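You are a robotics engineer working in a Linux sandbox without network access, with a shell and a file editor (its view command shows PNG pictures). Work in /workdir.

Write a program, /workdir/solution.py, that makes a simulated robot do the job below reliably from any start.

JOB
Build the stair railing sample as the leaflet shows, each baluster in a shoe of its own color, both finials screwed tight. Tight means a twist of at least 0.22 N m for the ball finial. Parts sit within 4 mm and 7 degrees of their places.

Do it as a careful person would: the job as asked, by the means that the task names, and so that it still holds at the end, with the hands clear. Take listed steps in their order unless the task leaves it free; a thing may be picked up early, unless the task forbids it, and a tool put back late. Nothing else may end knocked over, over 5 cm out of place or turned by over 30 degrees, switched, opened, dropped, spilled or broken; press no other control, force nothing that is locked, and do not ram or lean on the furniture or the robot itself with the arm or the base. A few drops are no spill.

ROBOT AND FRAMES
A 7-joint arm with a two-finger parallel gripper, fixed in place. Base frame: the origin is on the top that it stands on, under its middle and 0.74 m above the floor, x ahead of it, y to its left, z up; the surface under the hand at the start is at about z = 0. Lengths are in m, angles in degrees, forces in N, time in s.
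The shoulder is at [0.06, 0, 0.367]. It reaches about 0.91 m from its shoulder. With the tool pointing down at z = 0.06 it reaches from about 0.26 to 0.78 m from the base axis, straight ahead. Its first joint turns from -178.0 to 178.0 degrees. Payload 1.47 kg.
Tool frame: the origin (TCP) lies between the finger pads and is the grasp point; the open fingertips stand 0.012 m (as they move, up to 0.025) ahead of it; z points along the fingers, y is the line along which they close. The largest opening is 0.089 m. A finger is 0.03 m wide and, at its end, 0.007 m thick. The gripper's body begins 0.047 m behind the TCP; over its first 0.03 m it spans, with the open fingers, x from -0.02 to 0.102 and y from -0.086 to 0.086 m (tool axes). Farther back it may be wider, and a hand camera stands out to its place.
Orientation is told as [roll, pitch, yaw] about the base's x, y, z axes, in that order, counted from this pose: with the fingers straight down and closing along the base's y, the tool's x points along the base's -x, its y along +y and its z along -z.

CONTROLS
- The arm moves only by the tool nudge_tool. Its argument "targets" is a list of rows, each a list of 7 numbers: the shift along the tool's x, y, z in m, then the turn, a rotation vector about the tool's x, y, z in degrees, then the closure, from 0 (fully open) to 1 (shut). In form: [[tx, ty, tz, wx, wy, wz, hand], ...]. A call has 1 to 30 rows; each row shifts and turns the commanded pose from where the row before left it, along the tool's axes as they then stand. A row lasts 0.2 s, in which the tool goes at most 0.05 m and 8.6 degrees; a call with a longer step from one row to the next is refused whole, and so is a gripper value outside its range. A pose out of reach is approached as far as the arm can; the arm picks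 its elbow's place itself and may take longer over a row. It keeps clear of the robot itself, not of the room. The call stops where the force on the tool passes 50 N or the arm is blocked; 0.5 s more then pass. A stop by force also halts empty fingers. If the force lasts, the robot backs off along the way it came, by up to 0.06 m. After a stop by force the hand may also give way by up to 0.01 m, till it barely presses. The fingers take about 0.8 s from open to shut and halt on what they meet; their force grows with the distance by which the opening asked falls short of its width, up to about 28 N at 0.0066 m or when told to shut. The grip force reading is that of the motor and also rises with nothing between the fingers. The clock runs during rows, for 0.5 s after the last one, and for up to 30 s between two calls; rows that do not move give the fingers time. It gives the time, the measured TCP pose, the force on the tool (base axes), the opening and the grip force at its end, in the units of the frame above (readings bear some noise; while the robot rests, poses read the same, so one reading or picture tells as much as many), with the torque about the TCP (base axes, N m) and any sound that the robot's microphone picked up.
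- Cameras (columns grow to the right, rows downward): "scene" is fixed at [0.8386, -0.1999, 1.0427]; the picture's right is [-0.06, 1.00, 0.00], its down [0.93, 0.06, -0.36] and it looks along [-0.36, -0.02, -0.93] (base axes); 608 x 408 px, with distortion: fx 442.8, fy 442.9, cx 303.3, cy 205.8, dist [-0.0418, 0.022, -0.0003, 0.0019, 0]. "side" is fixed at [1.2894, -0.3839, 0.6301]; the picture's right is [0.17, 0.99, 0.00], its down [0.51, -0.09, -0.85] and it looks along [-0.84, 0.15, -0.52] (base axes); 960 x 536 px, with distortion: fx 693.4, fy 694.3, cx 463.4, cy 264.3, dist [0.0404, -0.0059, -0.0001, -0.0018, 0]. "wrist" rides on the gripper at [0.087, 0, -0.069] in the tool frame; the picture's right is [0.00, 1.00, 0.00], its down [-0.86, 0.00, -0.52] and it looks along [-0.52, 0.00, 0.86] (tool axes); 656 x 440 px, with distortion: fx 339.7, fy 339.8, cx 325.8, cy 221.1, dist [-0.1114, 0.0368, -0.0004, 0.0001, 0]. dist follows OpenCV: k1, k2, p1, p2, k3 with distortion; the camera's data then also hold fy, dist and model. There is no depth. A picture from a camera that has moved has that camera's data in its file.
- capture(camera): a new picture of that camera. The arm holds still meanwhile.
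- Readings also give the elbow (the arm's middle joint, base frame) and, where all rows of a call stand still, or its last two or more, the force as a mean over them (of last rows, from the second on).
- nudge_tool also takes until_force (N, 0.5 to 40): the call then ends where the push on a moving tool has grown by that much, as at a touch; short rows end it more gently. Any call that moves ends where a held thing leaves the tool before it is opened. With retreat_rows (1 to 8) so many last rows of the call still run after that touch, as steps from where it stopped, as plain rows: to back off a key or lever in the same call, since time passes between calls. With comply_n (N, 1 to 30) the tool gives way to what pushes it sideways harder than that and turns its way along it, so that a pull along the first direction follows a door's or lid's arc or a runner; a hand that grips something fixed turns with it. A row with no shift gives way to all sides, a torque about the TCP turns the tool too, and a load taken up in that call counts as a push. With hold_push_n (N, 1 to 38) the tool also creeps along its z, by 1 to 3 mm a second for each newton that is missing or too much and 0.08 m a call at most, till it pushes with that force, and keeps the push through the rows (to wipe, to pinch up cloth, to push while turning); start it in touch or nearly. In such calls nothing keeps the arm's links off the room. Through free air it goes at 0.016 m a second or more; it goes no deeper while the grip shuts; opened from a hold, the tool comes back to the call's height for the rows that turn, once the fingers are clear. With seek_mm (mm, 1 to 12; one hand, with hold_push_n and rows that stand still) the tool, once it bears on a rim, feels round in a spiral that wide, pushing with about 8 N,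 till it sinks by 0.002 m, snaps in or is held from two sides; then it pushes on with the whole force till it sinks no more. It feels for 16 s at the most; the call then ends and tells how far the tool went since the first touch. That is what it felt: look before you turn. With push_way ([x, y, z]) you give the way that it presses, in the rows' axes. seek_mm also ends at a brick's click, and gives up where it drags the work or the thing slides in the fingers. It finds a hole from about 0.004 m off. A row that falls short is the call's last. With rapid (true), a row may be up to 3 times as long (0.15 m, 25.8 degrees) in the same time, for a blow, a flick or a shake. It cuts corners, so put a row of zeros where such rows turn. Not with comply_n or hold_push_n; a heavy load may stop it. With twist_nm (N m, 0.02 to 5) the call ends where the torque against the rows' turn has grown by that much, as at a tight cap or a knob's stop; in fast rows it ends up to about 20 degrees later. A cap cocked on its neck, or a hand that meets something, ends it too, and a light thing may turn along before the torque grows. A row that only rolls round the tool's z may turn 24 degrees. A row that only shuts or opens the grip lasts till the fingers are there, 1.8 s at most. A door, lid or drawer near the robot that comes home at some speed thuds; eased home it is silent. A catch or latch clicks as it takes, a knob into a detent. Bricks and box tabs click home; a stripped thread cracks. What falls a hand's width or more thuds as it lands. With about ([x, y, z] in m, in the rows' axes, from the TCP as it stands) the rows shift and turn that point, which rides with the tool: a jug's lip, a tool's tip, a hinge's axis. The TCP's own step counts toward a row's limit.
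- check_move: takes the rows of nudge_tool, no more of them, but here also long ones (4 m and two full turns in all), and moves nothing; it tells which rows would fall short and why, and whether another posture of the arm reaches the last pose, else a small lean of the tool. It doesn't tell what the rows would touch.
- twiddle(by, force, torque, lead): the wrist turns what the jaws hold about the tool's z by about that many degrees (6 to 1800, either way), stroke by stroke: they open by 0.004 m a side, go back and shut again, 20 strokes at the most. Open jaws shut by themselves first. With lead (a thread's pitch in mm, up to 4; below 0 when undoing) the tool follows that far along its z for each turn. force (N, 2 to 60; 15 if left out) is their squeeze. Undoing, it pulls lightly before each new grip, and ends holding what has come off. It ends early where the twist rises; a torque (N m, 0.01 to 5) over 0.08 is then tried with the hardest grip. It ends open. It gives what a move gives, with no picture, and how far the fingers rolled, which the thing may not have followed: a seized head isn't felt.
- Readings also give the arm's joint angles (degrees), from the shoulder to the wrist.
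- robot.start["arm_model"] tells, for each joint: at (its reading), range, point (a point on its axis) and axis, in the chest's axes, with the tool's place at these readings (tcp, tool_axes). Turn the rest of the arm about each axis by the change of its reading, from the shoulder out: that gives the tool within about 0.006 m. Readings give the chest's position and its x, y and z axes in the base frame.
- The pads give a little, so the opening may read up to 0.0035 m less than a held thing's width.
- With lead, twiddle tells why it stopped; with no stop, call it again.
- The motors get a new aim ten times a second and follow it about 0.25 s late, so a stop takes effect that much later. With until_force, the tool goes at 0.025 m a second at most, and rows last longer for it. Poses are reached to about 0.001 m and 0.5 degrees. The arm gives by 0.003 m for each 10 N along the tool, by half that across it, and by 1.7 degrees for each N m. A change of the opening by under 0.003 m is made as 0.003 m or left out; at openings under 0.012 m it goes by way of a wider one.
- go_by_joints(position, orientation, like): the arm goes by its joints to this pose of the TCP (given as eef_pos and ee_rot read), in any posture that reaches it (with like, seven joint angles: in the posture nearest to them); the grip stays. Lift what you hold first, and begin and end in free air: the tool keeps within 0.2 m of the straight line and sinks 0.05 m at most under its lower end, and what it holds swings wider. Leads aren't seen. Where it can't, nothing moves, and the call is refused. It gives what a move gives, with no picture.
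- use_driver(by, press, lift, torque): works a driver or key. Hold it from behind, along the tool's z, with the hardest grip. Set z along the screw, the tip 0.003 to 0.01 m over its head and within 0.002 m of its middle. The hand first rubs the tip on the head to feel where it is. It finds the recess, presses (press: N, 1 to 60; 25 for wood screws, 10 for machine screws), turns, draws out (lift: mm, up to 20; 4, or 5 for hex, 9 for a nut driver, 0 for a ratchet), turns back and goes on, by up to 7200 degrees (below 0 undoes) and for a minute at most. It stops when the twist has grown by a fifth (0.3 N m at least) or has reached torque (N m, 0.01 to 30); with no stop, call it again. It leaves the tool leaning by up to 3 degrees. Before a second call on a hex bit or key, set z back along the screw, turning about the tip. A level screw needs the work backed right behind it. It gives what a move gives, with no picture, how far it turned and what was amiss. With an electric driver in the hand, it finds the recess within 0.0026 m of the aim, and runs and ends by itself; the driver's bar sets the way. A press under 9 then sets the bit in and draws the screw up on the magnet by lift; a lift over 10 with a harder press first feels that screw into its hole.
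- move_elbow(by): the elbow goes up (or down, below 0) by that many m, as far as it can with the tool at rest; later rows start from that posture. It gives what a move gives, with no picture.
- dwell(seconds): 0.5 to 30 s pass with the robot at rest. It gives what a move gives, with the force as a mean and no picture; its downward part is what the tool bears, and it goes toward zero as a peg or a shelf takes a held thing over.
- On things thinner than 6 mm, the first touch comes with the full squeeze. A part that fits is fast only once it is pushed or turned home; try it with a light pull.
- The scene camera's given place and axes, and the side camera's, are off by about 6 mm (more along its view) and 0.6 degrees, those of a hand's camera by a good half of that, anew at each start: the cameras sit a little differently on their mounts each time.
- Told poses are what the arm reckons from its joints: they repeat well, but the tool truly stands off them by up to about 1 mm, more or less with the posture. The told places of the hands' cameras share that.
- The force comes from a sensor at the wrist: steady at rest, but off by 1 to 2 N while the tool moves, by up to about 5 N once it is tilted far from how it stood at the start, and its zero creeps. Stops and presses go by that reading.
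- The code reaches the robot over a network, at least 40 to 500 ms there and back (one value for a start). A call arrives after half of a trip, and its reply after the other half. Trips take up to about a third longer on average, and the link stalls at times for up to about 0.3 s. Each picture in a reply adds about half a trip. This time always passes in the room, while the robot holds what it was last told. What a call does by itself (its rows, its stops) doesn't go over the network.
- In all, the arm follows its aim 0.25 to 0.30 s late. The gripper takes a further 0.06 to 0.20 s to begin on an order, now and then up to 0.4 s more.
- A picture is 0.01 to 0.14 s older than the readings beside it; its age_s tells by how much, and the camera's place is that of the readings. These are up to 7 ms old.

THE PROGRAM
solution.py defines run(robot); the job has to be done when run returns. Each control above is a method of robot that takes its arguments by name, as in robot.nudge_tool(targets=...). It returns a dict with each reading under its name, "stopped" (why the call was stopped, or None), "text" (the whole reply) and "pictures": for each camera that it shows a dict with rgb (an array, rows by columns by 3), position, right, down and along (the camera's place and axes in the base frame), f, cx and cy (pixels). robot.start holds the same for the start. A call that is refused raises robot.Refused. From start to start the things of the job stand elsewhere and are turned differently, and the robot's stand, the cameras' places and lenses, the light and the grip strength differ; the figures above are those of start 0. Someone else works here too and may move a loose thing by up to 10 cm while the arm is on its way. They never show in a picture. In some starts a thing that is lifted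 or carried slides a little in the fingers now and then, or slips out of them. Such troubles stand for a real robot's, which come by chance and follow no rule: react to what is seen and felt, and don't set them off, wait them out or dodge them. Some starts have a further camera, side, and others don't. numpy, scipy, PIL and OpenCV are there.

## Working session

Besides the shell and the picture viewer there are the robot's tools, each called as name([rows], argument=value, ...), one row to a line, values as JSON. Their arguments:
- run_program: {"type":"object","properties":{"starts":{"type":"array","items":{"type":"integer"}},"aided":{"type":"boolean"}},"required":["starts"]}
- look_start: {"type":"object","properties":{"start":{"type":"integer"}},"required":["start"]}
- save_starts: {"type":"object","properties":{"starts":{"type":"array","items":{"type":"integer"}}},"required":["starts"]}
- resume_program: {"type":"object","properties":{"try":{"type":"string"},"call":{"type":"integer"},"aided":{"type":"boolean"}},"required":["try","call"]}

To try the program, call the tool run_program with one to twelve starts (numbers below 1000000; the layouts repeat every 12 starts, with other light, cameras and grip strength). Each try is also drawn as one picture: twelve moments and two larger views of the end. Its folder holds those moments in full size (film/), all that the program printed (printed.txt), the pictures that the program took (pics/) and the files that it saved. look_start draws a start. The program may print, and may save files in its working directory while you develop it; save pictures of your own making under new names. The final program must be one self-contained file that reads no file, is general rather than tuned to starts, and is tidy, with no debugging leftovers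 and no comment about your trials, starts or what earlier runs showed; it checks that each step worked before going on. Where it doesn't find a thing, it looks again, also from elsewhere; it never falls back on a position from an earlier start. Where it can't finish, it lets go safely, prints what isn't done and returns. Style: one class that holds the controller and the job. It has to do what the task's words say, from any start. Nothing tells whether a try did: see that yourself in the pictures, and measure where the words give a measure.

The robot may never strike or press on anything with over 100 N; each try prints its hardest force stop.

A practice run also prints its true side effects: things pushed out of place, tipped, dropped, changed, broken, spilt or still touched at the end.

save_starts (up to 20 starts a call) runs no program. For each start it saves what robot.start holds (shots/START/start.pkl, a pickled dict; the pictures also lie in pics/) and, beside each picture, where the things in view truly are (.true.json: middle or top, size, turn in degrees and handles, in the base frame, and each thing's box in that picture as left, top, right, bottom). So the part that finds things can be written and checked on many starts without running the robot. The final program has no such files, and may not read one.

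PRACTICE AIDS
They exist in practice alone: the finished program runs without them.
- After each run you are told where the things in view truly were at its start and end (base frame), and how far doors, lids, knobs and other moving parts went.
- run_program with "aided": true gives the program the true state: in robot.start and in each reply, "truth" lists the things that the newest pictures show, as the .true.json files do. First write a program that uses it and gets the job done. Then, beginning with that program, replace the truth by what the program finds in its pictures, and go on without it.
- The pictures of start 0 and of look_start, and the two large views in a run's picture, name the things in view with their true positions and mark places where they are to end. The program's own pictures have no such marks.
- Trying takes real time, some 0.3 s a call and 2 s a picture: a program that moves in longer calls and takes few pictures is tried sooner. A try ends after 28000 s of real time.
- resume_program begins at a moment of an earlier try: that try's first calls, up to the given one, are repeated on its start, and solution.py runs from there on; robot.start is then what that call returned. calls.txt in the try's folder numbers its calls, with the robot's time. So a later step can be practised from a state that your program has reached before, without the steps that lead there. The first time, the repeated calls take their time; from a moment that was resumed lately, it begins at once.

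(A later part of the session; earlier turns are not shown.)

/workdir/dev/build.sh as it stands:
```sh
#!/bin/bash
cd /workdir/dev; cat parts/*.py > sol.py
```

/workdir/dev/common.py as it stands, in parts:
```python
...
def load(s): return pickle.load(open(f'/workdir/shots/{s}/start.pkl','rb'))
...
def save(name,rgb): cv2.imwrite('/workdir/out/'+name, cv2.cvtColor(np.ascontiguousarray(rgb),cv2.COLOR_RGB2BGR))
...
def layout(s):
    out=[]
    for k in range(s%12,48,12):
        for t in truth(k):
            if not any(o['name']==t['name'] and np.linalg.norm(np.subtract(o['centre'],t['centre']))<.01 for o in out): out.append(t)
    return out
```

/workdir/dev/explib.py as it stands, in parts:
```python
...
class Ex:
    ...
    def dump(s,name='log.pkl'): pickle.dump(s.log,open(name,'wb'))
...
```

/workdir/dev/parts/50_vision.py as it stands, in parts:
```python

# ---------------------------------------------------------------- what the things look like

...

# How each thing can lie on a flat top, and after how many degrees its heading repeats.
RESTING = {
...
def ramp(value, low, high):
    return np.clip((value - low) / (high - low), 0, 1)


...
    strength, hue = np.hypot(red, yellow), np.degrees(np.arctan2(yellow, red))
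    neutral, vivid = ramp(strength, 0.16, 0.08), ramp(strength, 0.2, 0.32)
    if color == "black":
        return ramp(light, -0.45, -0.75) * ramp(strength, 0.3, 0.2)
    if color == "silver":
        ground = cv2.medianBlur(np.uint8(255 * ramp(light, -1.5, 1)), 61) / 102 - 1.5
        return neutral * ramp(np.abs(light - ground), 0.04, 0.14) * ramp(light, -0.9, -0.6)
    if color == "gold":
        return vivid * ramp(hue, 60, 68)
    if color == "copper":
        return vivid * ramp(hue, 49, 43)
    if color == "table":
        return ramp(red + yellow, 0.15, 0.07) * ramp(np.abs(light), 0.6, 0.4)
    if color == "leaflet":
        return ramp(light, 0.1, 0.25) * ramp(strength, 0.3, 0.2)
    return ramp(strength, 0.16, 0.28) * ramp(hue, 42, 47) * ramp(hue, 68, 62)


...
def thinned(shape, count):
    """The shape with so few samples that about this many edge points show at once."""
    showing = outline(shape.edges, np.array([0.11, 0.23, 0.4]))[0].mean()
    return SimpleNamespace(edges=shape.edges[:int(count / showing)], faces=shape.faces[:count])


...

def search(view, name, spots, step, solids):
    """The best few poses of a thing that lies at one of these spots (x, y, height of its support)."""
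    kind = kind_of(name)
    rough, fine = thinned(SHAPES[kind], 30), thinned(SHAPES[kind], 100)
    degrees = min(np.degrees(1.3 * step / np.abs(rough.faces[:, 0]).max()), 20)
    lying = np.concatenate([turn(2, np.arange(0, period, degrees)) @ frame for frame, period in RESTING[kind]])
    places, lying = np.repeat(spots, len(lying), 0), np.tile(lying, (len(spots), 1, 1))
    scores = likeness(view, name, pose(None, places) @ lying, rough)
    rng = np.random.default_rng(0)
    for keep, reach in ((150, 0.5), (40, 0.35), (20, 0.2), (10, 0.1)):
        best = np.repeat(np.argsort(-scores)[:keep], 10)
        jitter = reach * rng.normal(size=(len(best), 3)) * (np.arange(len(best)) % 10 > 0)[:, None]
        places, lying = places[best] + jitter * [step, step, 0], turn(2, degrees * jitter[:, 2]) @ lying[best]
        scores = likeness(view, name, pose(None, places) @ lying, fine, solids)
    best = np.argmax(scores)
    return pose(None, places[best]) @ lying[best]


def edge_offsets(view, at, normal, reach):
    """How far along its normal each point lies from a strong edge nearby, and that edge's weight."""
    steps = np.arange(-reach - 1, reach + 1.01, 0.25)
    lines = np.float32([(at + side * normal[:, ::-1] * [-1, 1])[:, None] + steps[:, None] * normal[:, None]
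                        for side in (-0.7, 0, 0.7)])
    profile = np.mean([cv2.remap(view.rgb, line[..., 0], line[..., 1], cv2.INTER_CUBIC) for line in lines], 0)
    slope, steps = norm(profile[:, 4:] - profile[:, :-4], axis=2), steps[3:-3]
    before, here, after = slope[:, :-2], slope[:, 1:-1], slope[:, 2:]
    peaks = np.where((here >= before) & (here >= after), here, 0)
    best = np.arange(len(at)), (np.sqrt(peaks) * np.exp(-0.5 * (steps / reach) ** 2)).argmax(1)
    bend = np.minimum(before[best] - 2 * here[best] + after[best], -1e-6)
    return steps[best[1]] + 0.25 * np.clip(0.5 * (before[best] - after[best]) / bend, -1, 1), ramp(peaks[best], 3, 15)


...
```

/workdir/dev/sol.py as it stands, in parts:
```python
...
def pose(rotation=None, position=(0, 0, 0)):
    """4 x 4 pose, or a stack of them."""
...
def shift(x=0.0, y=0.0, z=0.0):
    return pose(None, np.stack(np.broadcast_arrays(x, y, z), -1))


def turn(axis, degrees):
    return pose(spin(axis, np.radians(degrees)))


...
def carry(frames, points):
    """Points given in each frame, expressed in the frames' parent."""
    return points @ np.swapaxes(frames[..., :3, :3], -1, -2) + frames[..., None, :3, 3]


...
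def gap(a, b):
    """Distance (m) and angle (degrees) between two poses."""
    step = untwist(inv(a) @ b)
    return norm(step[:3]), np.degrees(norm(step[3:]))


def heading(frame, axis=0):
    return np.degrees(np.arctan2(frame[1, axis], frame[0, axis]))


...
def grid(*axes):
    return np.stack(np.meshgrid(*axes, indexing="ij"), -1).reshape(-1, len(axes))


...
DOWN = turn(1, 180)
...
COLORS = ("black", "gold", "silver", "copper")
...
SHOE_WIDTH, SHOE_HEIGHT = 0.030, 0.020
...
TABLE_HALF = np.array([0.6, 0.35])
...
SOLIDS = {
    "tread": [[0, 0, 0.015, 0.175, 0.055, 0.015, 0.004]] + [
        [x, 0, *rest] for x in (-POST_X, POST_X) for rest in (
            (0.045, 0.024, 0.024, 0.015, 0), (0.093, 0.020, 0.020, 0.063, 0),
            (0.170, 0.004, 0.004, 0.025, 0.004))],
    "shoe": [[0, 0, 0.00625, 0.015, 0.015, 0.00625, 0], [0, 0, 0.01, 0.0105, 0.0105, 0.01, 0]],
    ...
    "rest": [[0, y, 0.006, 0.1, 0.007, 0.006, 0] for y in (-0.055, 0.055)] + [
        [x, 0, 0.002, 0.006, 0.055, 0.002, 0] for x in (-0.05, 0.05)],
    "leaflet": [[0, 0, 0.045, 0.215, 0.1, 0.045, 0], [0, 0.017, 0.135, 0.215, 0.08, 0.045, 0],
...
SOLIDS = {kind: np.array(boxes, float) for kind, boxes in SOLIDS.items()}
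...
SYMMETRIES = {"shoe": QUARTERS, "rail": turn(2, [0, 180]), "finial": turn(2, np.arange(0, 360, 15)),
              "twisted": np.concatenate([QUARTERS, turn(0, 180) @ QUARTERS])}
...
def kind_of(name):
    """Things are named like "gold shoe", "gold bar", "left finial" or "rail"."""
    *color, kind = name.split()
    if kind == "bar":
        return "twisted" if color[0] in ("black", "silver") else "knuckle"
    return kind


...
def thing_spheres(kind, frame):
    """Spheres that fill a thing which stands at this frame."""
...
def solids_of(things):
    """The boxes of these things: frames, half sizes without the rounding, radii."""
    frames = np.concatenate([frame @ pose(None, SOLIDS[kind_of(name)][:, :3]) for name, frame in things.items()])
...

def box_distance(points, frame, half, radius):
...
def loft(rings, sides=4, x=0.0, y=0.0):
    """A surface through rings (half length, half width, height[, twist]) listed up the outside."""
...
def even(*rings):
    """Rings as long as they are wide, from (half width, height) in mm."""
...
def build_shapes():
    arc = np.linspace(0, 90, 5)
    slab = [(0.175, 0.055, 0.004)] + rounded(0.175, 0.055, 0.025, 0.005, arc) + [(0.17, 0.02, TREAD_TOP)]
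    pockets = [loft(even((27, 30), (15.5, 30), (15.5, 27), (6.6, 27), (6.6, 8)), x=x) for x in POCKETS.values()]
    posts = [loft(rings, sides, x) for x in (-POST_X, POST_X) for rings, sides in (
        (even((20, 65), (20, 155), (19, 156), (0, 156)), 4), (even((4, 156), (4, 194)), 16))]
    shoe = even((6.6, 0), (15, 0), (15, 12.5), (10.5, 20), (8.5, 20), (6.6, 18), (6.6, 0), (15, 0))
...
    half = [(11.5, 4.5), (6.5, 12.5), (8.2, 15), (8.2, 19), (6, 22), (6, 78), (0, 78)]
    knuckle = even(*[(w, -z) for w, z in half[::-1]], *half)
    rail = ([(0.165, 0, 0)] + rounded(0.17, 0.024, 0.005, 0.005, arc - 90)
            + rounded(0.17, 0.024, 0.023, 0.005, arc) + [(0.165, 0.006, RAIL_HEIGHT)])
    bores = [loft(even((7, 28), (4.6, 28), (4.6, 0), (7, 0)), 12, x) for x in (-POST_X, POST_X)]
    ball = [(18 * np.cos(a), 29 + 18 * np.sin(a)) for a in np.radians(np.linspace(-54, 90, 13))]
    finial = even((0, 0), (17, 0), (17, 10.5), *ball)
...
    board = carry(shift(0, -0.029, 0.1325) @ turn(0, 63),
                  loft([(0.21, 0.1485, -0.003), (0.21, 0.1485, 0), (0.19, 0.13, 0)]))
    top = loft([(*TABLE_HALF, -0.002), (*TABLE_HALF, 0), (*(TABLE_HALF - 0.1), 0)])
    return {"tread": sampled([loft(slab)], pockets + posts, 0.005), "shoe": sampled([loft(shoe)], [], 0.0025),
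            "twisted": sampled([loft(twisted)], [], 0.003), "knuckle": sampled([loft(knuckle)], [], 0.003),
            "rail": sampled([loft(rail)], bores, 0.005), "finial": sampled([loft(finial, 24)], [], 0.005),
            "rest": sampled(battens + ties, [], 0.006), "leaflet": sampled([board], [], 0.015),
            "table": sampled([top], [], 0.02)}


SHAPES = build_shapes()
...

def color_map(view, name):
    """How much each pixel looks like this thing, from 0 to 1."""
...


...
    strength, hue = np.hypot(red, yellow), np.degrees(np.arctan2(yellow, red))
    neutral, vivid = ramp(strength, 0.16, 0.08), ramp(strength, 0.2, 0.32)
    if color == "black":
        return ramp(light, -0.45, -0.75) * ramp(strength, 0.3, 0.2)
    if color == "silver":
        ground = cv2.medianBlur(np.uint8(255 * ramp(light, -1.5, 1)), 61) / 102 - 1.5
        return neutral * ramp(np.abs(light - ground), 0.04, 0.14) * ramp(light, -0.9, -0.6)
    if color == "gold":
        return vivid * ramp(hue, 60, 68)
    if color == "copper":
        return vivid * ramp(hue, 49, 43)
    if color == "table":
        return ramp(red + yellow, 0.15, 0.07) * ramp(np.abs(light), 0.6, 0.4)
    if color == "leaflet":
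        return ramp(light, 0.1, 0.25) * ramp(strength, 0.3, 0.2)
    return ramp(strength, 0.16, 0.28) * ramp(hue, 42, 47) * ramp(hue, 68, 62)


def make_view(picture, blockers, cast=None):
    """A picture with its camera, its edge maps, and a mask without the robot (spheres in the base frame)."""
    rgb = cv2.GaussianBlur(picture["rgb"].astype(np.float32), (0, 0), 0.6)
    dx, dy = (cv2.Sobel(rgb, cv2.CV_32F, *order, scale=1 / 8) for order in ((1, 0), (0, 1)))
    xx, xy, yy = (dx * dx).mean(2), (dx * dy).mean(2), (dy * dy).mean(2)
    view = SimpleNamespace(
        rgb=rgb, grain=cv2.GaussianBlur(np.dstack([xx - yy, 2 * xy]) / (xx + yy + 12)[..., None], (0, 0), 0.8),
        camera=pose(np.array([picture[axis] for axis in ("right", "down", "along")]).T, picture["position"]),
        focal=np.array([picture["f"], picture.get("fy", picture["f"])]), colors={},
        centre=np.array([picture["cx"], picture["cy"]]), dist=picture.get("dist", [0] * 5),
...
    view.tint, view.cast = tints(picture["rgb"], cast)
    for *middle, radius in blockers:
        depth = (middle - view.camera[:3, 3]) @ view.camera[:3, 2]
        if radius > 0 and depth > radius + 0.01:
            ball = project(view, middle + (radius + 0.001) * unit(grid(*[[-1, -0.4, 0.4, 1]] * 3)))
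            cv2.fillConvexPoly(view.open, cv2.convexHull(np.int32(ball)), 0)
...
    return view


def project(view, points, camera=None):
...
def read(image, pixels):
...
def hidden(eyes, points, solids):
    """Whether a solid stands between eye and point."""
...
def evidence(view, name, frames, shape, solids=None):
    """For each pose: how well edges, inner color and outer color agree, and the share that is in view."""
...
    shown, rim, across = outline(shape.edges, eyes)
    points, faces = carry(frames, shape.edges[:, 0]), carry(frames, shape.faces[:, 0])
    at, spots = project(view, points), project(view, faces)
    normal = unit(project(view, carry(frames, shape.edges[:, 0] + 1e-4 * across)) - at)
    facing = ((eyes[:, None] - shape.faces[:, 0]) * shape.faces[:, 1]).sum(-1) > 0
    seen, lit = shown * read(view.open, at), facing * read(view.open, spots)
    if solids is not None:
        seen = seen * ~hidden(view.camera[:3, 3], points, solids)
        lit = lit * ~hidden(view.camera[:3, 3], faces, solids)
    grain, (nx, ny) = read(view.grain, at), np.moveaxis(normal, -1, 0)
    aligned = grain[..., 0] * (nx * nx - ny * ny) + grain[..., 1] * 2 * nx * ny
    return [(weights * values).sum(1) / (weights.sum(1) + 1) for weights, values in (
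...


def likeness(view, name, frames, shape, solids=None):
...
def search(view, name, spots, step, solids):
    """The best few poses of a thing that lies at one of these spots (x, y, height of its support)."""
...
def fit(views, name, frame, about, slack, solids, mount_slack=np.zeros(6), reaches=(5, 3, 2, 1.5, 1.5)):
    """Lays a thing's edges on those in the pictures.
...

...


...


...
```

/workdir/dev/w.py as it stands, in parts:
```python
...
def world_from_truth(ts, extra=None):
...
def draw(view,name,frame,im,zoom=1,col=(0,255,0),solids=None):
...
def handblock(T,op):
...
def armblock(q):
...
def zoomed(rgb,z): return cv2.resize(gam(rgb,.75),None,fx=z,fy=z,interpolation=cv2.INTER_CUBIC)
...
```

View /workdir/out/a.png

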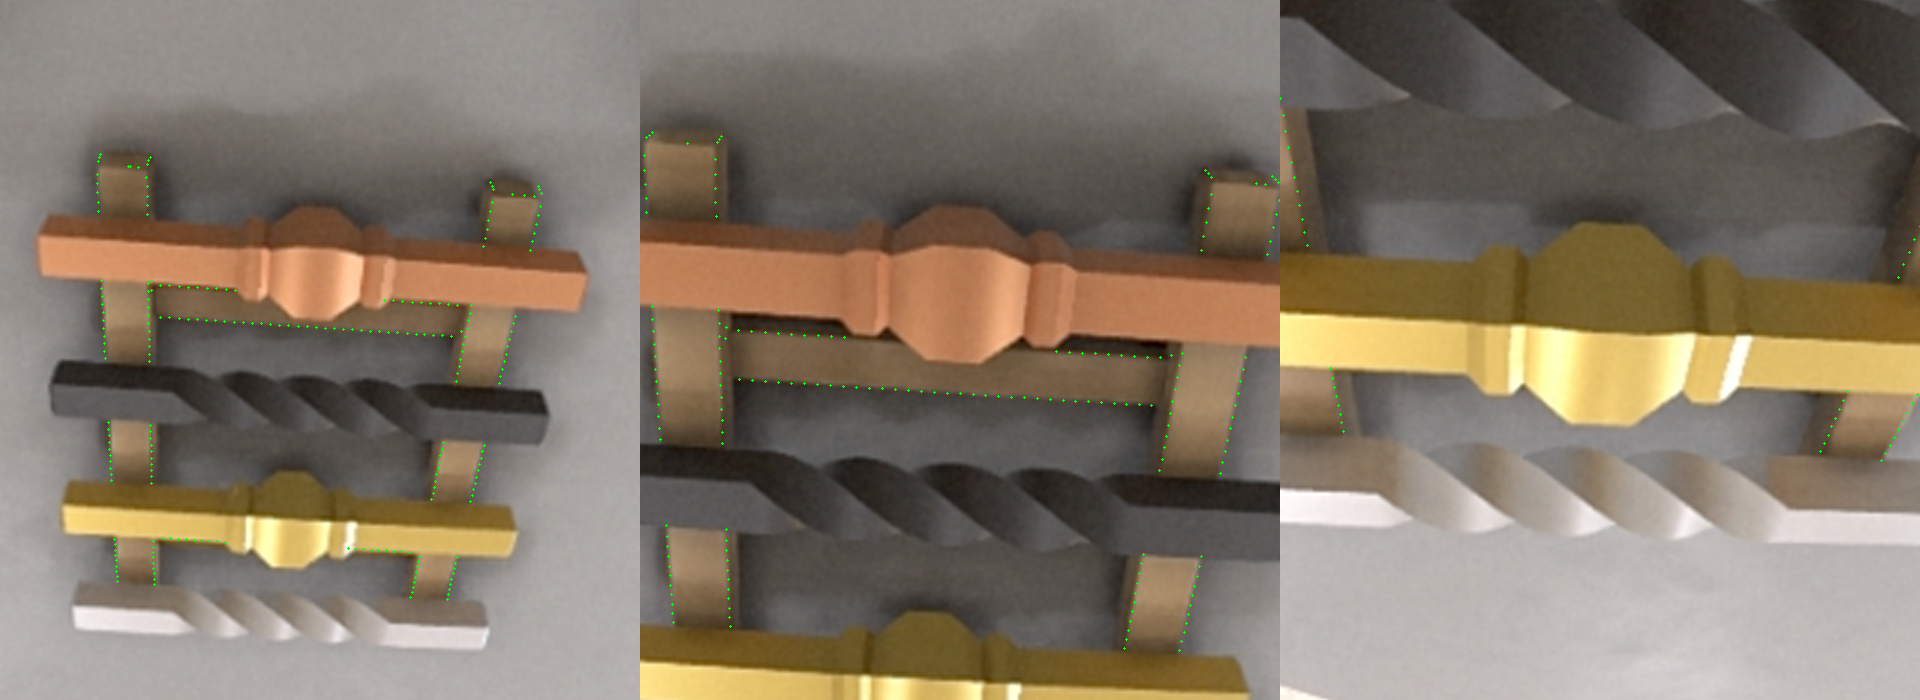

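```bash
cd /workdir/dev; python - <<'E'
s=open('parts/50_vision.py').read()
s=s.replace('''    battens = [loft([(0.1, 0.007, 0), (0.1, 0.007, 0.012), (0.1, 0, 0.012)], y=y) for y in (-0.055, 0.055)]
    ties = [loft([(0.006, 0.048, 0), (0.006, 0.048, 0.008), (0, 0.048, 0.008)], x=x) for x in (-0.052, 0.052)]''','''    battens = [loft([(0.1, 0.007, 0), (0.1, 0.007, 0.011), (0.1, 0, 0.011)], y=y) for y in (-0.055, 0.055)]
    ties = [loft([(0.006, 0.048, 0), (0.006, 0.048, 0.004), (0, 0.048, 0.004)], x=x) for x in (-0.05, 0.05)]''')
s=s.replace('''    twisted = even((0, -78), (6, -78), *[(6, z, TW * 4.5 * z) for z in np.arange(-40, 41, 2.5)], (6, 78, 180 * TW), (0, 78, 180 * TW))
    twisted[0], twisted[1] = (*twisted[0], -180 * TW), (*twisted[1], -180 * TW)
''','''    twisted = even((0, -78, -180), (6, -78, -180), *[(6, z, 4.5 * z) for z in np.arange(-40, 41, 2.5)],
                   (6, 78, 180), (0, 78, 180))
''').replace("TW = 1\n","")
s=s.replace('''cv2.convexHull(np.int32(ball)), 0)
    return view''','''cv2.convexHull(np.int32(ball)), 0)
    view.open = cv2.erode(view.open, np.ones((7, 7), np.uint8))
    return view''').replace("open=np.pad(np.ones(np.subtract(rgb.shape[:2], 6), np.uint8), 3))","open=np.pad(np.ones(np.subtract(rgb.shape[:2], 2), np.uint8), 1))")
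s=s.replace('''def color_map(view, name):
    """How much each pixel looks like this thing, from 0 to 1."""
    red, yellow, light = np.moveaxis(view.tint, 2, 0)''','''def color_map(view, name):
    """How much each pixel looks like this thing, from 0 to 1."""
    color = name.split()[0] if name.split()[0] in COLORS + ("table", "leaflet") else "wood"
    if color not in view.colors:
        view.colors[color] = color_share(view.tint, color)
    return view.colors[color]


def color_share(tint, color):
    red, yellow, light = np.moveaxis(tint, 2, 0)''').replace('''    color = name.split()[0]
    if color == "black"''','''    if color == "black"''').replace('''    if name not in view.colors:
        view.colors[name] = color_map(view, name)
    eyes =''','''    color, eyes = color_map(view, name),''').replace('''        (seen, aligned), (lit, read(view.colors[name], spots)),
        (seen * rim, read(view.colors[name], at + 4 * normal)), (shown, seen))]''','''        (seen, aligned), (lit, read(color, spots)), (seen * rim, read(color, at + 4 * normal)), (shown, seen))]''')
s+='''

# For each kind: the spacing of the search, the height of its colored middle, and that patch's radius.
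SEARCH = {"table": (0.04, 0, 0.25), "leaflet": (0.02, 0.13, 0.1), "tread": (0.012, 0.03, 0.045),
          "rail": (0.012, 0.025, 0.02), "rest": (0.008, 0.01, 0.065), "twisted": (0.006, 0.018, 0.006),
          "knuckle": (0.006, 0.018, 0.008), "shoe": (0.005, 0.012, 0.012), "finial": (0.006, 0.018, 0.014)}
ON_TOP = np.array([0.004, 0.004, 0, 0, 0, 0.06])


def middle_of(name, frame):
    return pose(None, carry(frame, SOLIDS[kind_of(name)][:1, :3])[0])


def detect(view, name, spots, solids):
    """Seeks a thing at those spots that show its color. Returns its likeness and its pose."""
    step, height, radius = SEARCH[kind_of(name)]
    patch = np.c_[radius * grid(*[np.linspace(-0.8, 0.8, 5)] * 2), np.full(25, height)]
    pixels = project(view, spots[:, None] + patch)
    share = (read(color_map(view, name), pixels) * read(view.open, pixels)).mean(1)
    order = np.argsort(-share)[:(share > 0.1).sum()]
    order = order[~hidden(view.camera[:3, 3], spots[order] + [0, 0, height + 0.008], solids)][:600]
    if not len(order):
        return 0, None
    frame = search(view, name, spots[order], step, solids)
    frame = fit([view], name, frame, middle_of(name, frame), ON_TOP * step / 0.006, solids)[0]
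    return likeness(view, name, frame[None], SHAPES[kind_of(name)], solids)[0], frame
'''
open('parts/50_vision.py','w').write(s)
s=open('parts/30_shapes.py').read()
s=s.replace("[x, 0, 0.004, 0.006, 0.055, 0.004, 0] for x in (-0.052, 0.052)","[x, 0, 0.002, 0.006, 0.055, 0.002, 0] for x in (-0.05, 0.05)")
open('parts/30_shapes.py','w').write(s)
E
sh build.sh; grep -n "color, eyes" sol.py
cat >> w.py <<'E'
def tool_of(r): return pose(Rotation.from_euler('xyz',r['ee_rot'],degrees=True).as_matrix()@DOWN[:3,:3],r['eef_pos'])
def start_view(d,cam):
    b=handblock(tool_of(d),.0887)
    if cam!='wrist': b=np.vstack([b,armblock(np.radians(d['joint angles']))])
    return make_view(d['pictures'][cam],b)
def err(n,F,G):
    k=kind_of(n);S=SYMMETRIES.get(k,turn(2,[0,180]) if k!='leaflet' else turn(2,[0]))
    return norm((middle_of(n,F)-middle_of(n,G))[:2,3])*1000,min(gap(F@s,G)[1] for s in S)
E
cat > v3.py <<'E'
from w import *
import time
ims=[]
for s in range(48):
    d=load(s);W=world_from_truth(layout(s));v=start_view(d,'scene');t=time.time()
    st=solids_of({'stand':np.eye(4)})
    a,T=detect(v,'table',np.c_[grid(*[np.arange(-.8,.81,.04)]*2),np.zeros(41*41)],st);t1=time.time()-t
    sp=carry(T,np.c_[grid(np.arange(-.5,.51,.02),np.arange(-.3,.31,.02)),np.zeros(51*31)])
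    b,L=detect(v,'leaflet',sp,st)
    print(s,'table %.2f'%a,np.round(err('table',T,W['table']),1),'leaf %.2f'%b,np.round(err('leaflet',L,W['leaflet']),1) if 'leaflet' in W else (inv(W['tread'])@L)[:2,3].round(2),'%.1f %.1f'%(t1,time.time()-t))
    if s<6:
        im=zoomed(d['pictures']['scene']['rgb'],1);draw(v,'table',T,im,1,(255,0,0));draw(v,'leaflet',L,im,1,(0,0,255))
        ims.append(np.hstack([im,np.uint8(255*np.dstack([color_map(v,'leaflet'),color_map(v,'table'),color_map(v,'rail')]))]))
save('a.png',cv2.resize(np.hstack([np.vstack(ims[:3]),np.vstack(ims[3:])]),None,fx=.7,fy=.7,interpolation=cv2.INTER_AREA))
E
python v3.py
```

```text
577:    color, eyes = color_map(view, name), carry(inv(frames), view.camera[None, :3, 3])[:, 0]
0 table 0.90 [418.6  81.1] leaf 0.30 [0.03 0.37] 0.8 1.3
1 table 0.86 [349.6  89.7] leaf 1.54 [8.  1.1] 0.7 2.0
2 table 1.40 [6.7 0.3] leaf 1.55 [12.4  0.5] 0.8 2.1
3 table 1.26 [19.   0.2] leaf 1.78 [-0.18  0.34] 0.7 2.4
4 table 1.65 [13.3  0.6] leaf 1.14 [14.2  0.8] 0.7 1.8
5 table 0.93 [59.9  8. ] leaf 1.45 [ 93.7 180. ] 0.7 2.1
6 table 1.27 [10.8  0.8] leaf 1.58 [-0.35  0.28] 0.7 1.8
7 table 0.90 [155.2   1.2] leaf 1.93 [-0.23  0.41] 0.7 2.5
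8 table 1.05 [3.9 2.3] leaf 1.49 [24.   0.4] 0.7 2.3
9 table 1.48 [6.3 0.1] leaf 1.24 [18.2  0.1] 0.7 1.7
10 table 1.13 [417.5   0.5] leaf 0.87 [0.86 0.27] 0.7 1.3
11 table 1.34 [18.7  0. ] leaf 1.50 [-0.22  0.31] 0.7 2.0
12 table 0.88 [109.4   3. ] leaf 1.91 [-0.23  0.35] 0.7 2.3
13 table 1.32 [20.8  0.4] leaf 1.55 [111.6 179. ] 0.7 1.8
14 table 0.91 [134.3   5.5] leaf 1.22 [15.3  1.2] 0.7 1.4
15 table 1.34 [21.6  0.5] leaf 2.09 [-0.18  0.35] 0.7 2.5
16 table 1.32 [13.6  0.8] leaf 1.89 [104.2 179.3] 0.7 1.9
17 table 1.41 [15.8  0.4] leaf 1.26 [127.6 178.3] 0.8 2.2
18 table 1.38 [11.5  0.4] leaf 1.66 [-0.35  0.27] 0.8 2.2Traceback (most recent call last):
  File "/workdir/dev/v3.py", line 10, in <module>
    print(s,'table %.2f'%a,np.round(err('table',T,W['table']),1),'leaf %.2f'%b,np.round(err('leaflet',L,W['leaflet']),1) if 'leaflet' in W else (inv(W['tread'])@L)[:2,3].round(2),'%.1f %.1f'%(t1,time.time()-t))
                                                                                                                                                 ~~~~~~~~~~~~~~~^~
ValueError: matmul: Input operand 1 does not have enough dimensions (has 0, gufunc core with signature (n?,k),(k,m?)->(n?,m?) requires 1)
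```

View /workdir/out/a.png

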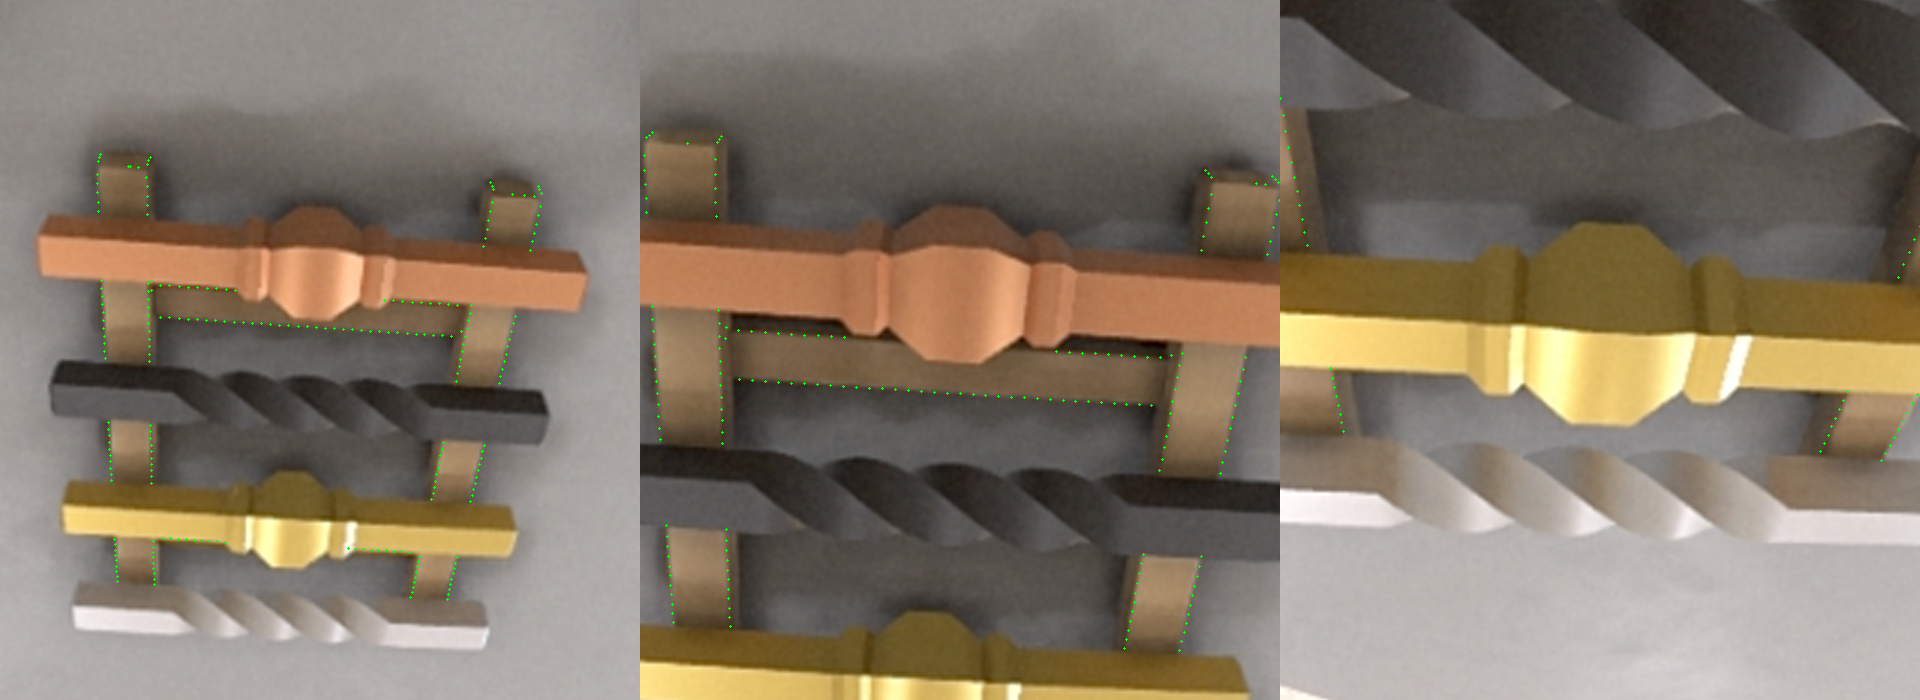

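```bash
cd /workdir/dev; cat > v4.py <<'E'
from w import *
ims=[]
for s in (0,1,5,7,10,14,19,12):
    d=load(s);W=world_from_truth(layout(s));v=start_view(d,'scene')
    im=zoomed(d['pictures']['scene']['rgb'],1);draw(v,'table',W['table'],im,1,(255,0,0))
    if 'leaflet' in W: draw(v,'leaflet',W['leaflet'],im,1,(0,0,255))
    ims.append(np.hstack([im,np.uint8(255*np.dstack([color_map(v,'leaflet'),color_map(v,'table'),color_map(v,'rail')])*(.4+.6*v.open[...,None]))]))
save('a.png',cv2.resize(np.hstack([np.vstack(ims[:4]),np.vstack(ims[4:])]),None,fx=.7,fy=.7,interpolation=cv2.INTER_AREA))
E
python v4.py
```

```text
(no output)
```

View /workdir/out/a.png

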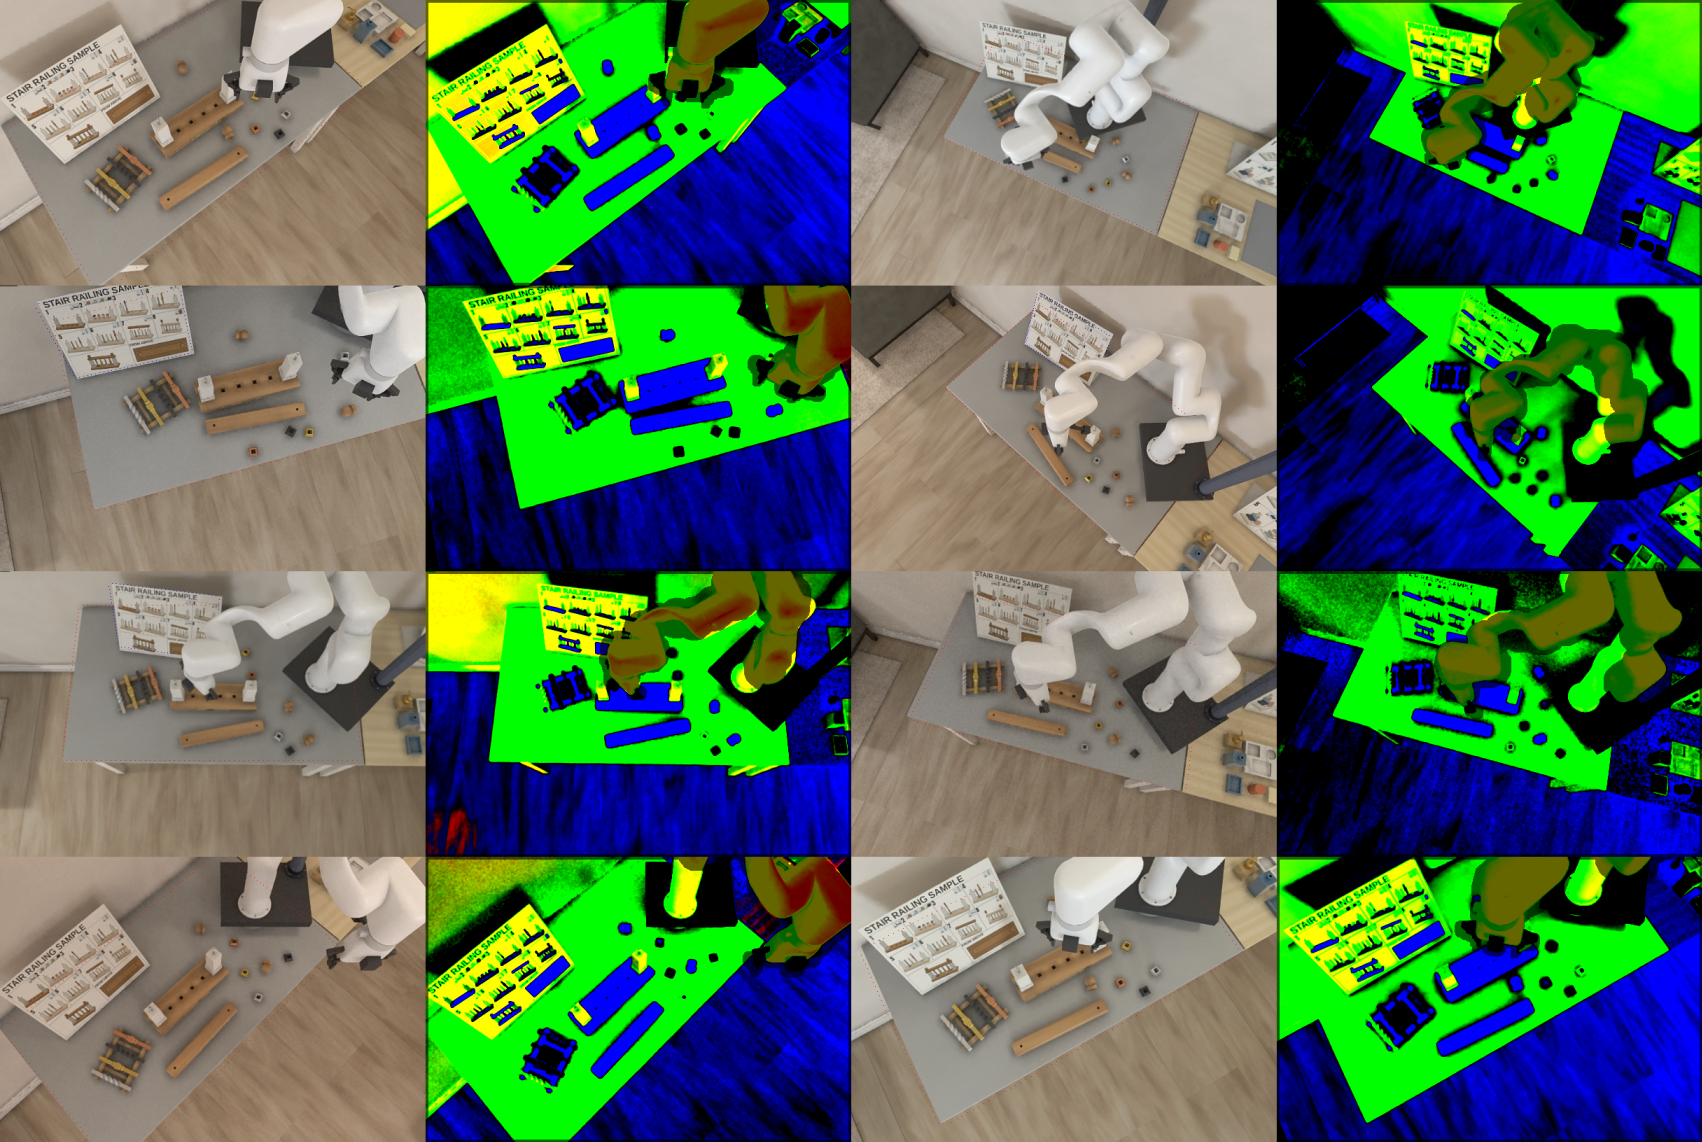

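```bash
cd /workdir/dev; python - <<'E'
s=open('parts/50_vision.py').read()
a=s.index('def search(');b=s.index('def edge_offsets')
s=s[:a]+'''def search(score, spots, lying, step, degrees):
    """The pose that scores best, from each way of lying at each spot, narrowed down in rounds."""
    places, lying = np.repeat(spots, len(lying), 0), np.tile(lying, (len(spots), 1, 1))
    scores = score(pose(None, places) @ lying, 30)
    rng = np.random.default_rng(0)
    for keep, reach in ((150, 0.5), (40, 0.35), (20, 0.2), (10, 0.1)):
        best = np.repeat(np.argsort(-scores)[:keep], 10)
        jitter = reach * rng.normal(size=(len(best), 3)) * (np.arange(len(best)) % 10 > 0)[:, None]
        places, lying = places[best] + jitter * [step, step, 0], turn(2, degrees * jitter[:, 2]) @ lying[best]
        scores = score(pose(None, places) @ lying, 100)
    best = np.argmax(scores)
    return pose(None, places[best]) @ lying[best]


def find_table(views):
    """The table's frame, with y towards the wall: grey ends at its front and ends, and goes on at its back."""
    half_x, half_y = TABLE_HALF
    rim = np.array([(x, -half_y, 0, 0, -1, 0) for x in np.linspace(-0.55, 0.55, 12)]
                   + [(side * half_x, y, 0, side, 0, 0) for side in (-1, 1) for y in np.linspace(-0.3, 0.2, 6)])
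    back = np.array([(x, half_y + 0.06, 0) for x in np.linspace(-0.55, 0.55, 12)])

    def score(frames, count):
        total = 0
        for view in views:
            grey = (color_map(view, "table") - 0.5) * view.open
            for width in (0.05,) if count < 50 else (0.008, 0.025, 0.06):
                inner, outer = (read(grey, project(view, carry(frames, rim[:, :3] + way * rim[:, 3:])))
                                for way in (-width, width))
                total = total + np.minimum(inner, -outer).sum(1) + 0.3 * (inner - outer).sum(1)
            total = total + 0.3 * read(grey, project(view, carry(frames, back))).sum(1)
        return total

    spots = np.c_[grid(*[np.arange(-0.7, 0.71, 0.05)] * 2), np.zeros(29 * 29)]
    return search(score, spots, turn(2, np.arange(0, 360, 6)), 0.05, 6)


'''+s[b:]
a=s.index('# How each thing can lie');b=s.index('# ------',a)
s=s[:a]+'''# How each thing can lie on a flat top, and through how many degrees its heading ranges.
RESTING = {
    "leaflet": [(shift(), 70)], "tread": [(shift(), 180)], "rest": [(shift(), 180)], "rail": [(shift(), 180)],
    "shoe": [(shift(), 90), (shift(z=SHOE_HEIGHT) @ turn(0, 180), 90), (shift(0, 0.008, 0.015) @ turn(0, 90), 360)],
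    "twisted": [(shift(z=z) @ turn(0, 90), 180) for z in (0.018, 0.0085)],
    "knuckle": [(shift(z=z) @ turn(0, 90), 180) for z in (0.018, 0.0115)],
    "finial": [(shift(0, 0.024, 0.017) @ turn(0, 88), 360), (shift(), 1)],
}


'''+s[b:]
s=s.replace('SEARCH = {"table": (0.04, 0, 0.25), "leaflet"','SEARCH = {"leaflet"')
s=s.replace('def detect(view, name, spots, solids):','def detect(view, name, spots, solids, table):')
s=s.replace('''    frame = search(view, name, spots[order], step, solids)
''','''    shapes = {count: thinned(SHAPES[kind_of(name)], count) for count in (30, 100)}
    degrees = min(np.degrees(1.3 * step / np.abs(shapes[30].faces[:, 0]).max()), 20)
    lying = np.concatenate([turn(2, heading(table) + np.arange(-span / 2, span / 2, degrees)) @ frame
                            for frame, span in RESTING[kind_of(name)]])
    frame = search(lambda frames, count: likeness(view, name, frames, shapes[count], solids if count > 50 else None),
                   spots[order], lying, step, degrees)
''')
s=s.replace("        return ramp(light, 0.1, 0.25) * ramp(strength, 0.3, 0.2)\n","""        print_marks = ramp(np.abs(light - cv2.blur(light, (5, 5))), 0.025, 0.06)
        return np.maximum(ramp(cv2.blur(print_marks, (11, 11)), 0.05, 0.3) * ramp(light, -0.3, 0), ramp(light, 0.2, 0.5))
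""")
open('parts/50_vision.py','w').write(s)
s=open('w.py').read()
s=s.replace("armblock(np.radians(d['joint angles']))])","armblock(np.radians(d['joint angles'])),thing_spheres('stand',np.eye(4))])")
open('w.py','w').write(s)
E
sh build.sh
cat > v3.py <<'E'
from w import *
import time
out=[]
for s in range(48):
    d=load(s);W=world_from_truth(layout(s));v=start_view(d,'scene');t=time.time()
    st=solids_of({'stand':np.eye(4)})
    T=find_table([v]);t1=time.time()-t
    sp=carry(T,np.c_[grid(np.arange(-.5,.51,.02),np.arange(-.3,.31,.02)),np.zeros(51*31)])
    b,L=detect(v,'leaflet',sp,st,T)
    e=inv(W['table'])@T
    out.append('%d T %d,%d,%.0f L %.2f %s'%(s,*e[:2,3]*1000,heading(e),b,np.round(err('leaflet',L,W['leaflet']),0) if 'leaflet' in W else (inv(W['tread'])@L)[:2,3].round(2)))
for i in range(12): print(' | '.join(out[i::12]))
print(t1,time.time()-t)
E
python v3.py
```

```text
0 T -9,16,0 L 1.51 [-0.27  0.28] | 12 T 8,5,-0 L 1.61 [-0.26  0.27] | 24 T 13,-16,-1 L 1.59 [-0.25  0.24] | 36 T 16,15,-1 L 1.64 [-0.26  0.28]
1 T 4,8,-1 L 1.74 [8. 1.] | 13 T -112,19,-0 L 1.53 [14.  1.] | 25 T 16,6,-0 L 1.63 [19.  0.] | 37 T -3,-7,-1 L 1.62 [3. 1.]
2 T 1,-7,0 L 1.84 [12.  0.] | 14 T -3,3,0 L 1.69 [15.  1.] | 26 T -9,11,-0 L 1.62 [12.  0.] | 38 T 11,3,-0 L 1.52 [9. 1.]
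3 T -15,13,1 L 1.61 [-0.28  0.26] | 15 T -15,19,1 L 1.47 [-0.28  0.27] | 27 T -16,0,0 L 1.69 [-0.29  0.25] | 39 T 7,-12,0 L 1.52 [-0.27  0.23]
4 T -1,10,-0 L 1.64 [14.  1.] | 16 T 5,10,-2 L 1.65 [28.  0.] | 28 T 15,12,-0 L 1.59 [11.  1.] | 40 T -3,20,-0 L 1.46 [19.  1.]
5 T 6,-16,-1 L 1.45 [9. 0.] | 17 T -14,6,-1 L 1.49 [23.  1.] | 29 T 11,3,-0 L 1.44 [16.  1.] | 41 T -7,-16,-1 L 1.48 [17.  0.]
6 T 13,3,1 L 1.74 [-0.35  0.26] | 18 T 7,4,-1 L 1.61 [-0.35  0.27] | 30 T -15,10,0 L 1.42 [-0.37  0.28] | 42 T 10,16,-0 L 1.65 [-0.35  0.29]
7 T -4,27,-0 L 1.36 [-0.23  0.31] | 19 T -15,8,-0 L 1.33 [-0.25  0.3 ] | 31 T -13,-4,-0 L 1.61 [-0.24  0.29] | 43 T 2,15,-1 L 1.57 [-0.24  0.3 ]
8 T -8,14,0 L 1.47 [20.  2.] | 20 T 8,-2,-1 L 1.44 [10.  0.] | 32 T -2,2,-0 L 1.61 [15.  1.] | 44 T 17,-4,0 L 1.79 [13.  0.]
9 T -12,0,0 L 1.43 [18.  0.] | 21 T -7,1,-1 L 1.68 [3. 0.] | 33 T 2,11,0 L 1.58 [8. 0.] | 45 T 4,-16,-0 L 1.64 [7. 1.]
10 T 15,-4,-0 L 1.80 [-0.35  0.27] | 22 T -15,6,0 L 1.66 [-0.38  0.29] | 34 T -10,1,-1 L 1.45 [-0.37  0.27] | 46 T 14,25,0 L 1.61 [-0.35  0.28]
11 T 5,20,-0 L 1.73 [-0.22  0.31] | 23 T -6,-4,0 L 1.75 [-0.23  0.29] | 35 T 14,9,-0 L 1.60 [-0.22  0.31] | 47 T -21,7,1 L 1.66 [-0.24  0.31]
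0.3354482650756836 0.8875555992126465
```

```bash
cd /workdir/dev; cat > v5.py <<'E'
from w import *
import time,sys
from multiprocessing import Pool
def spots_for(name,W,known):
    step=SEARCH[kind_of(name)][0]
    sp=carry(W['table'],np.c_[(g:=grid(np.arange(-.6,.6,step),np.arange(-.35,.35,step))),np.zeros(len(g))])
    free=np.ones(len(sp),bool)
    for box in zip(*solids_of(known)): free&=box_distance(sp+[0,0,.012],*box)>.006
    return sp[free]
def one(s):
    d=load(s);W=world_from_truth(layout(s),1);v=start_view(d,'wrist');R=[]
    sc=start_view(d,'scene');T=find_table([sc]);W['leaflet']=detect(sc,'leaflet',carry(T,np.c_[grid(np.arange(-.5,.51,.02),np.arange(-.3,.31,.02)),np.zeros(51*31)]),solids_of({'stand':np.eye(4)}),T)[1]
    known={k:W[k] for k in('stand','leaflet')}
    for n in ['tread','rail']+[c+' bar' for c in COLORS]+['rest']+[c+' shoe' for c in COLORS]+['left finial','right finial']:
        so=solids_of(known);t=time.time()
        sc_,F=detect(v,n,spots_for(n,W,known),so,W['table']);t=time.time()-t
        if n=='left finial' and F is not None and err(n,F,W['right finial'])[0]<err(n,F,W[n])[0]: W[n],W['right finial']=W['right finial'],W[n]
        share=evidence(v,n,W[n][None],SHAPES[kind_of(n)],so)[3][0];dist=norm(W[n][:3,3]-v.camera[:3,3])
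        e=err(n,F,W[n]) if F is not None else (999,999)
        ev=np.round(evidence(v,n,F[None],SHAPES[kind_of(n)],so),2).ravel() if F is not None else None
        R.append((s,n,share,dist,sc_,e,t,ev));known[n]=W[n]
    return R
if __name__=='__main__':
    cv2.setNumThreads(1)
    R=sum(Pool(2).map(one,range(48)),[]);pickle.dump(R,open('/tmp/R.pkl','wb'))
    for n in dict.fromkeys(r[1] for r in R):
        r=[x for x in R if x[1]==n];good=lambda x:x[5][0]<15 and x[5][1]<20
        tp=[x[4] for x in r if good(x) and x[2]>.7];fp=sorted([(round(float(x[4]),2),x[0]) for x in r if not good(x)])[::-1][:5]
        miss=[(x[0],round(float(x[3]),2),int(x[5][0]),int(x[5][1])) for x in r if x[2]>.7 and not good(x)]
        print(n,len(tp),np.round(np.percentile(tp,[0,10,50]),2) if tp else '','FP',fp,'miss',miss,'t %.1f'%max(x[6] for x in r))
E
OMP_NUM_THREADS=1 OPENBLAS_NUM_THREADS=1 python v5.py
```

```text
Still running in the background as job /tmp/bash_jobs.1000/4474b373c161 (pid 2499).
```

```bash
cat /tmp/bash_jobs.1000/4474b373c161/{stdout,stderr,rc}; ps aux | grep v5.py | head; free -m
```

```text
agent     2634  0.0  0.0   4320  2652 ?        S    13:06   0:00 grep v5.py
               total        used        free      shared  buff/cache   available
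Mem:            3984         557        3418          13         227        3426
Swap:              0           0           0
cat: /tmp/bash_jobs.1000/4474b373c161/rc: No such file or directory
```

```bash
kill -- -$(cat /tmp/bash_jobs.1000/4474b373c161/pid); cd /workdir/dev; OMP_NUM_THREADS=1 OPENBLAS_NUM_THREADS=1 timeout 300 python - <<'E'
import cProfile,pstats
from v5 import *
p=cProfile.Profile();p.enable();R=one(0);p.disable()
for r in R: print(r[1],'share %.2f d %.2f score %.2f'%r[2:5],np.round(r[5],1),'t %.1f'%r[6],r[7])
pstats.Stats(p).sort_stats('tottime').print_stats(8)
E
```

```text
tread share 0.50 d 0.47 score 0.75 [248.1   3.5] t 1.6 [0.11 0.62 0.06 0.89]
rail share 1.00 d 0.50 score 1.07 [3.4 0.6] t 4.2 [0.35 0.7  0.22 1.  ]
black bar share 0.92 d 0.62 score 1.35 [313.3  13.6] t 3.6 [0.49 0.96 0.5  1.  ]
gold bar share 0.92 d 0.66 score 1.44 [3.1 0.1] t 1.5 [0.33 0.98 0.05 0.92]
silver bar share 0.85 d 0.69 score 0.90 [253.8  86.6] t 4.2 [0.28 0.74 0.37 0.81]
copper bar share 0.64 d 0.59 score 1.06 [3.1 0.7] t 1.7 [0.34 0.68 0.04 0.64]
rest share 0.52 d 0.65 score 0.31 [382.4  16.4] t 1.7 [-0.02  0.43  0.12  0.81]
black shoe share 1.00 d 0.46 score 1.24 [706.9  91.1] t 2.2 [0.7  0.73 0.05 0.5 ]
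gold shoe share 0.00 d 0.46 score 0.76 [631.2   6.2] t 2.0 [0.26 0.61 0.16 0.61]
silver shoe share 0.00 d 0.47 score 0.94 [884.5  90. ] t 2.4 [0.24 0.98 0.57 0.99]
copper shoe share 1.00 d 0.44 score 1.49 [4.1 0.3] t 2.2 [0.47 0.88 0.13 1.  ]
left finial share 0.99 d 0.43 score 1.55 [2.8 0.2] t 9.9 [0.52 0.81 0.06 0.99]
right finial share 0.00 d 0.55 score 0.64 [544.2 152. ] t 10.4 [0.32 0.16 0.   0.88]
         598719 function calls (598699 primitive calls) in 48.622 seconds

   Ordered by: internal time
   List reduced from 357 to 8 due to restriction <8>

   ncalls  tottime  percall  cumtime  percall filename:lineno(function)
    28093   27.506    0.001   27.506    0.001 {method 'reduce' of 'numpy.ufunc' objects}
      332    9.905    0.030   33.669    0.101 /workdir/dev/sol.py:535(hidden)
     3224    2.708    0.001    3.045    0.001 /workdir/dev/sol.py:519(project)
     3364    1.605    0.000    1.884    0.001 /workdir/dev/sol.py:530(read)
      731    1.543    0.002    5.974    0.008 /workdir/dev/sol.py:558(outline)
     3769    0.949    0.000    0.967    0.000 /workdir/dev/sol.py:57(carry)
      633    0.930    0.001   46.912    0.074 /workdir/dev/sol.py:575(evidence)
```

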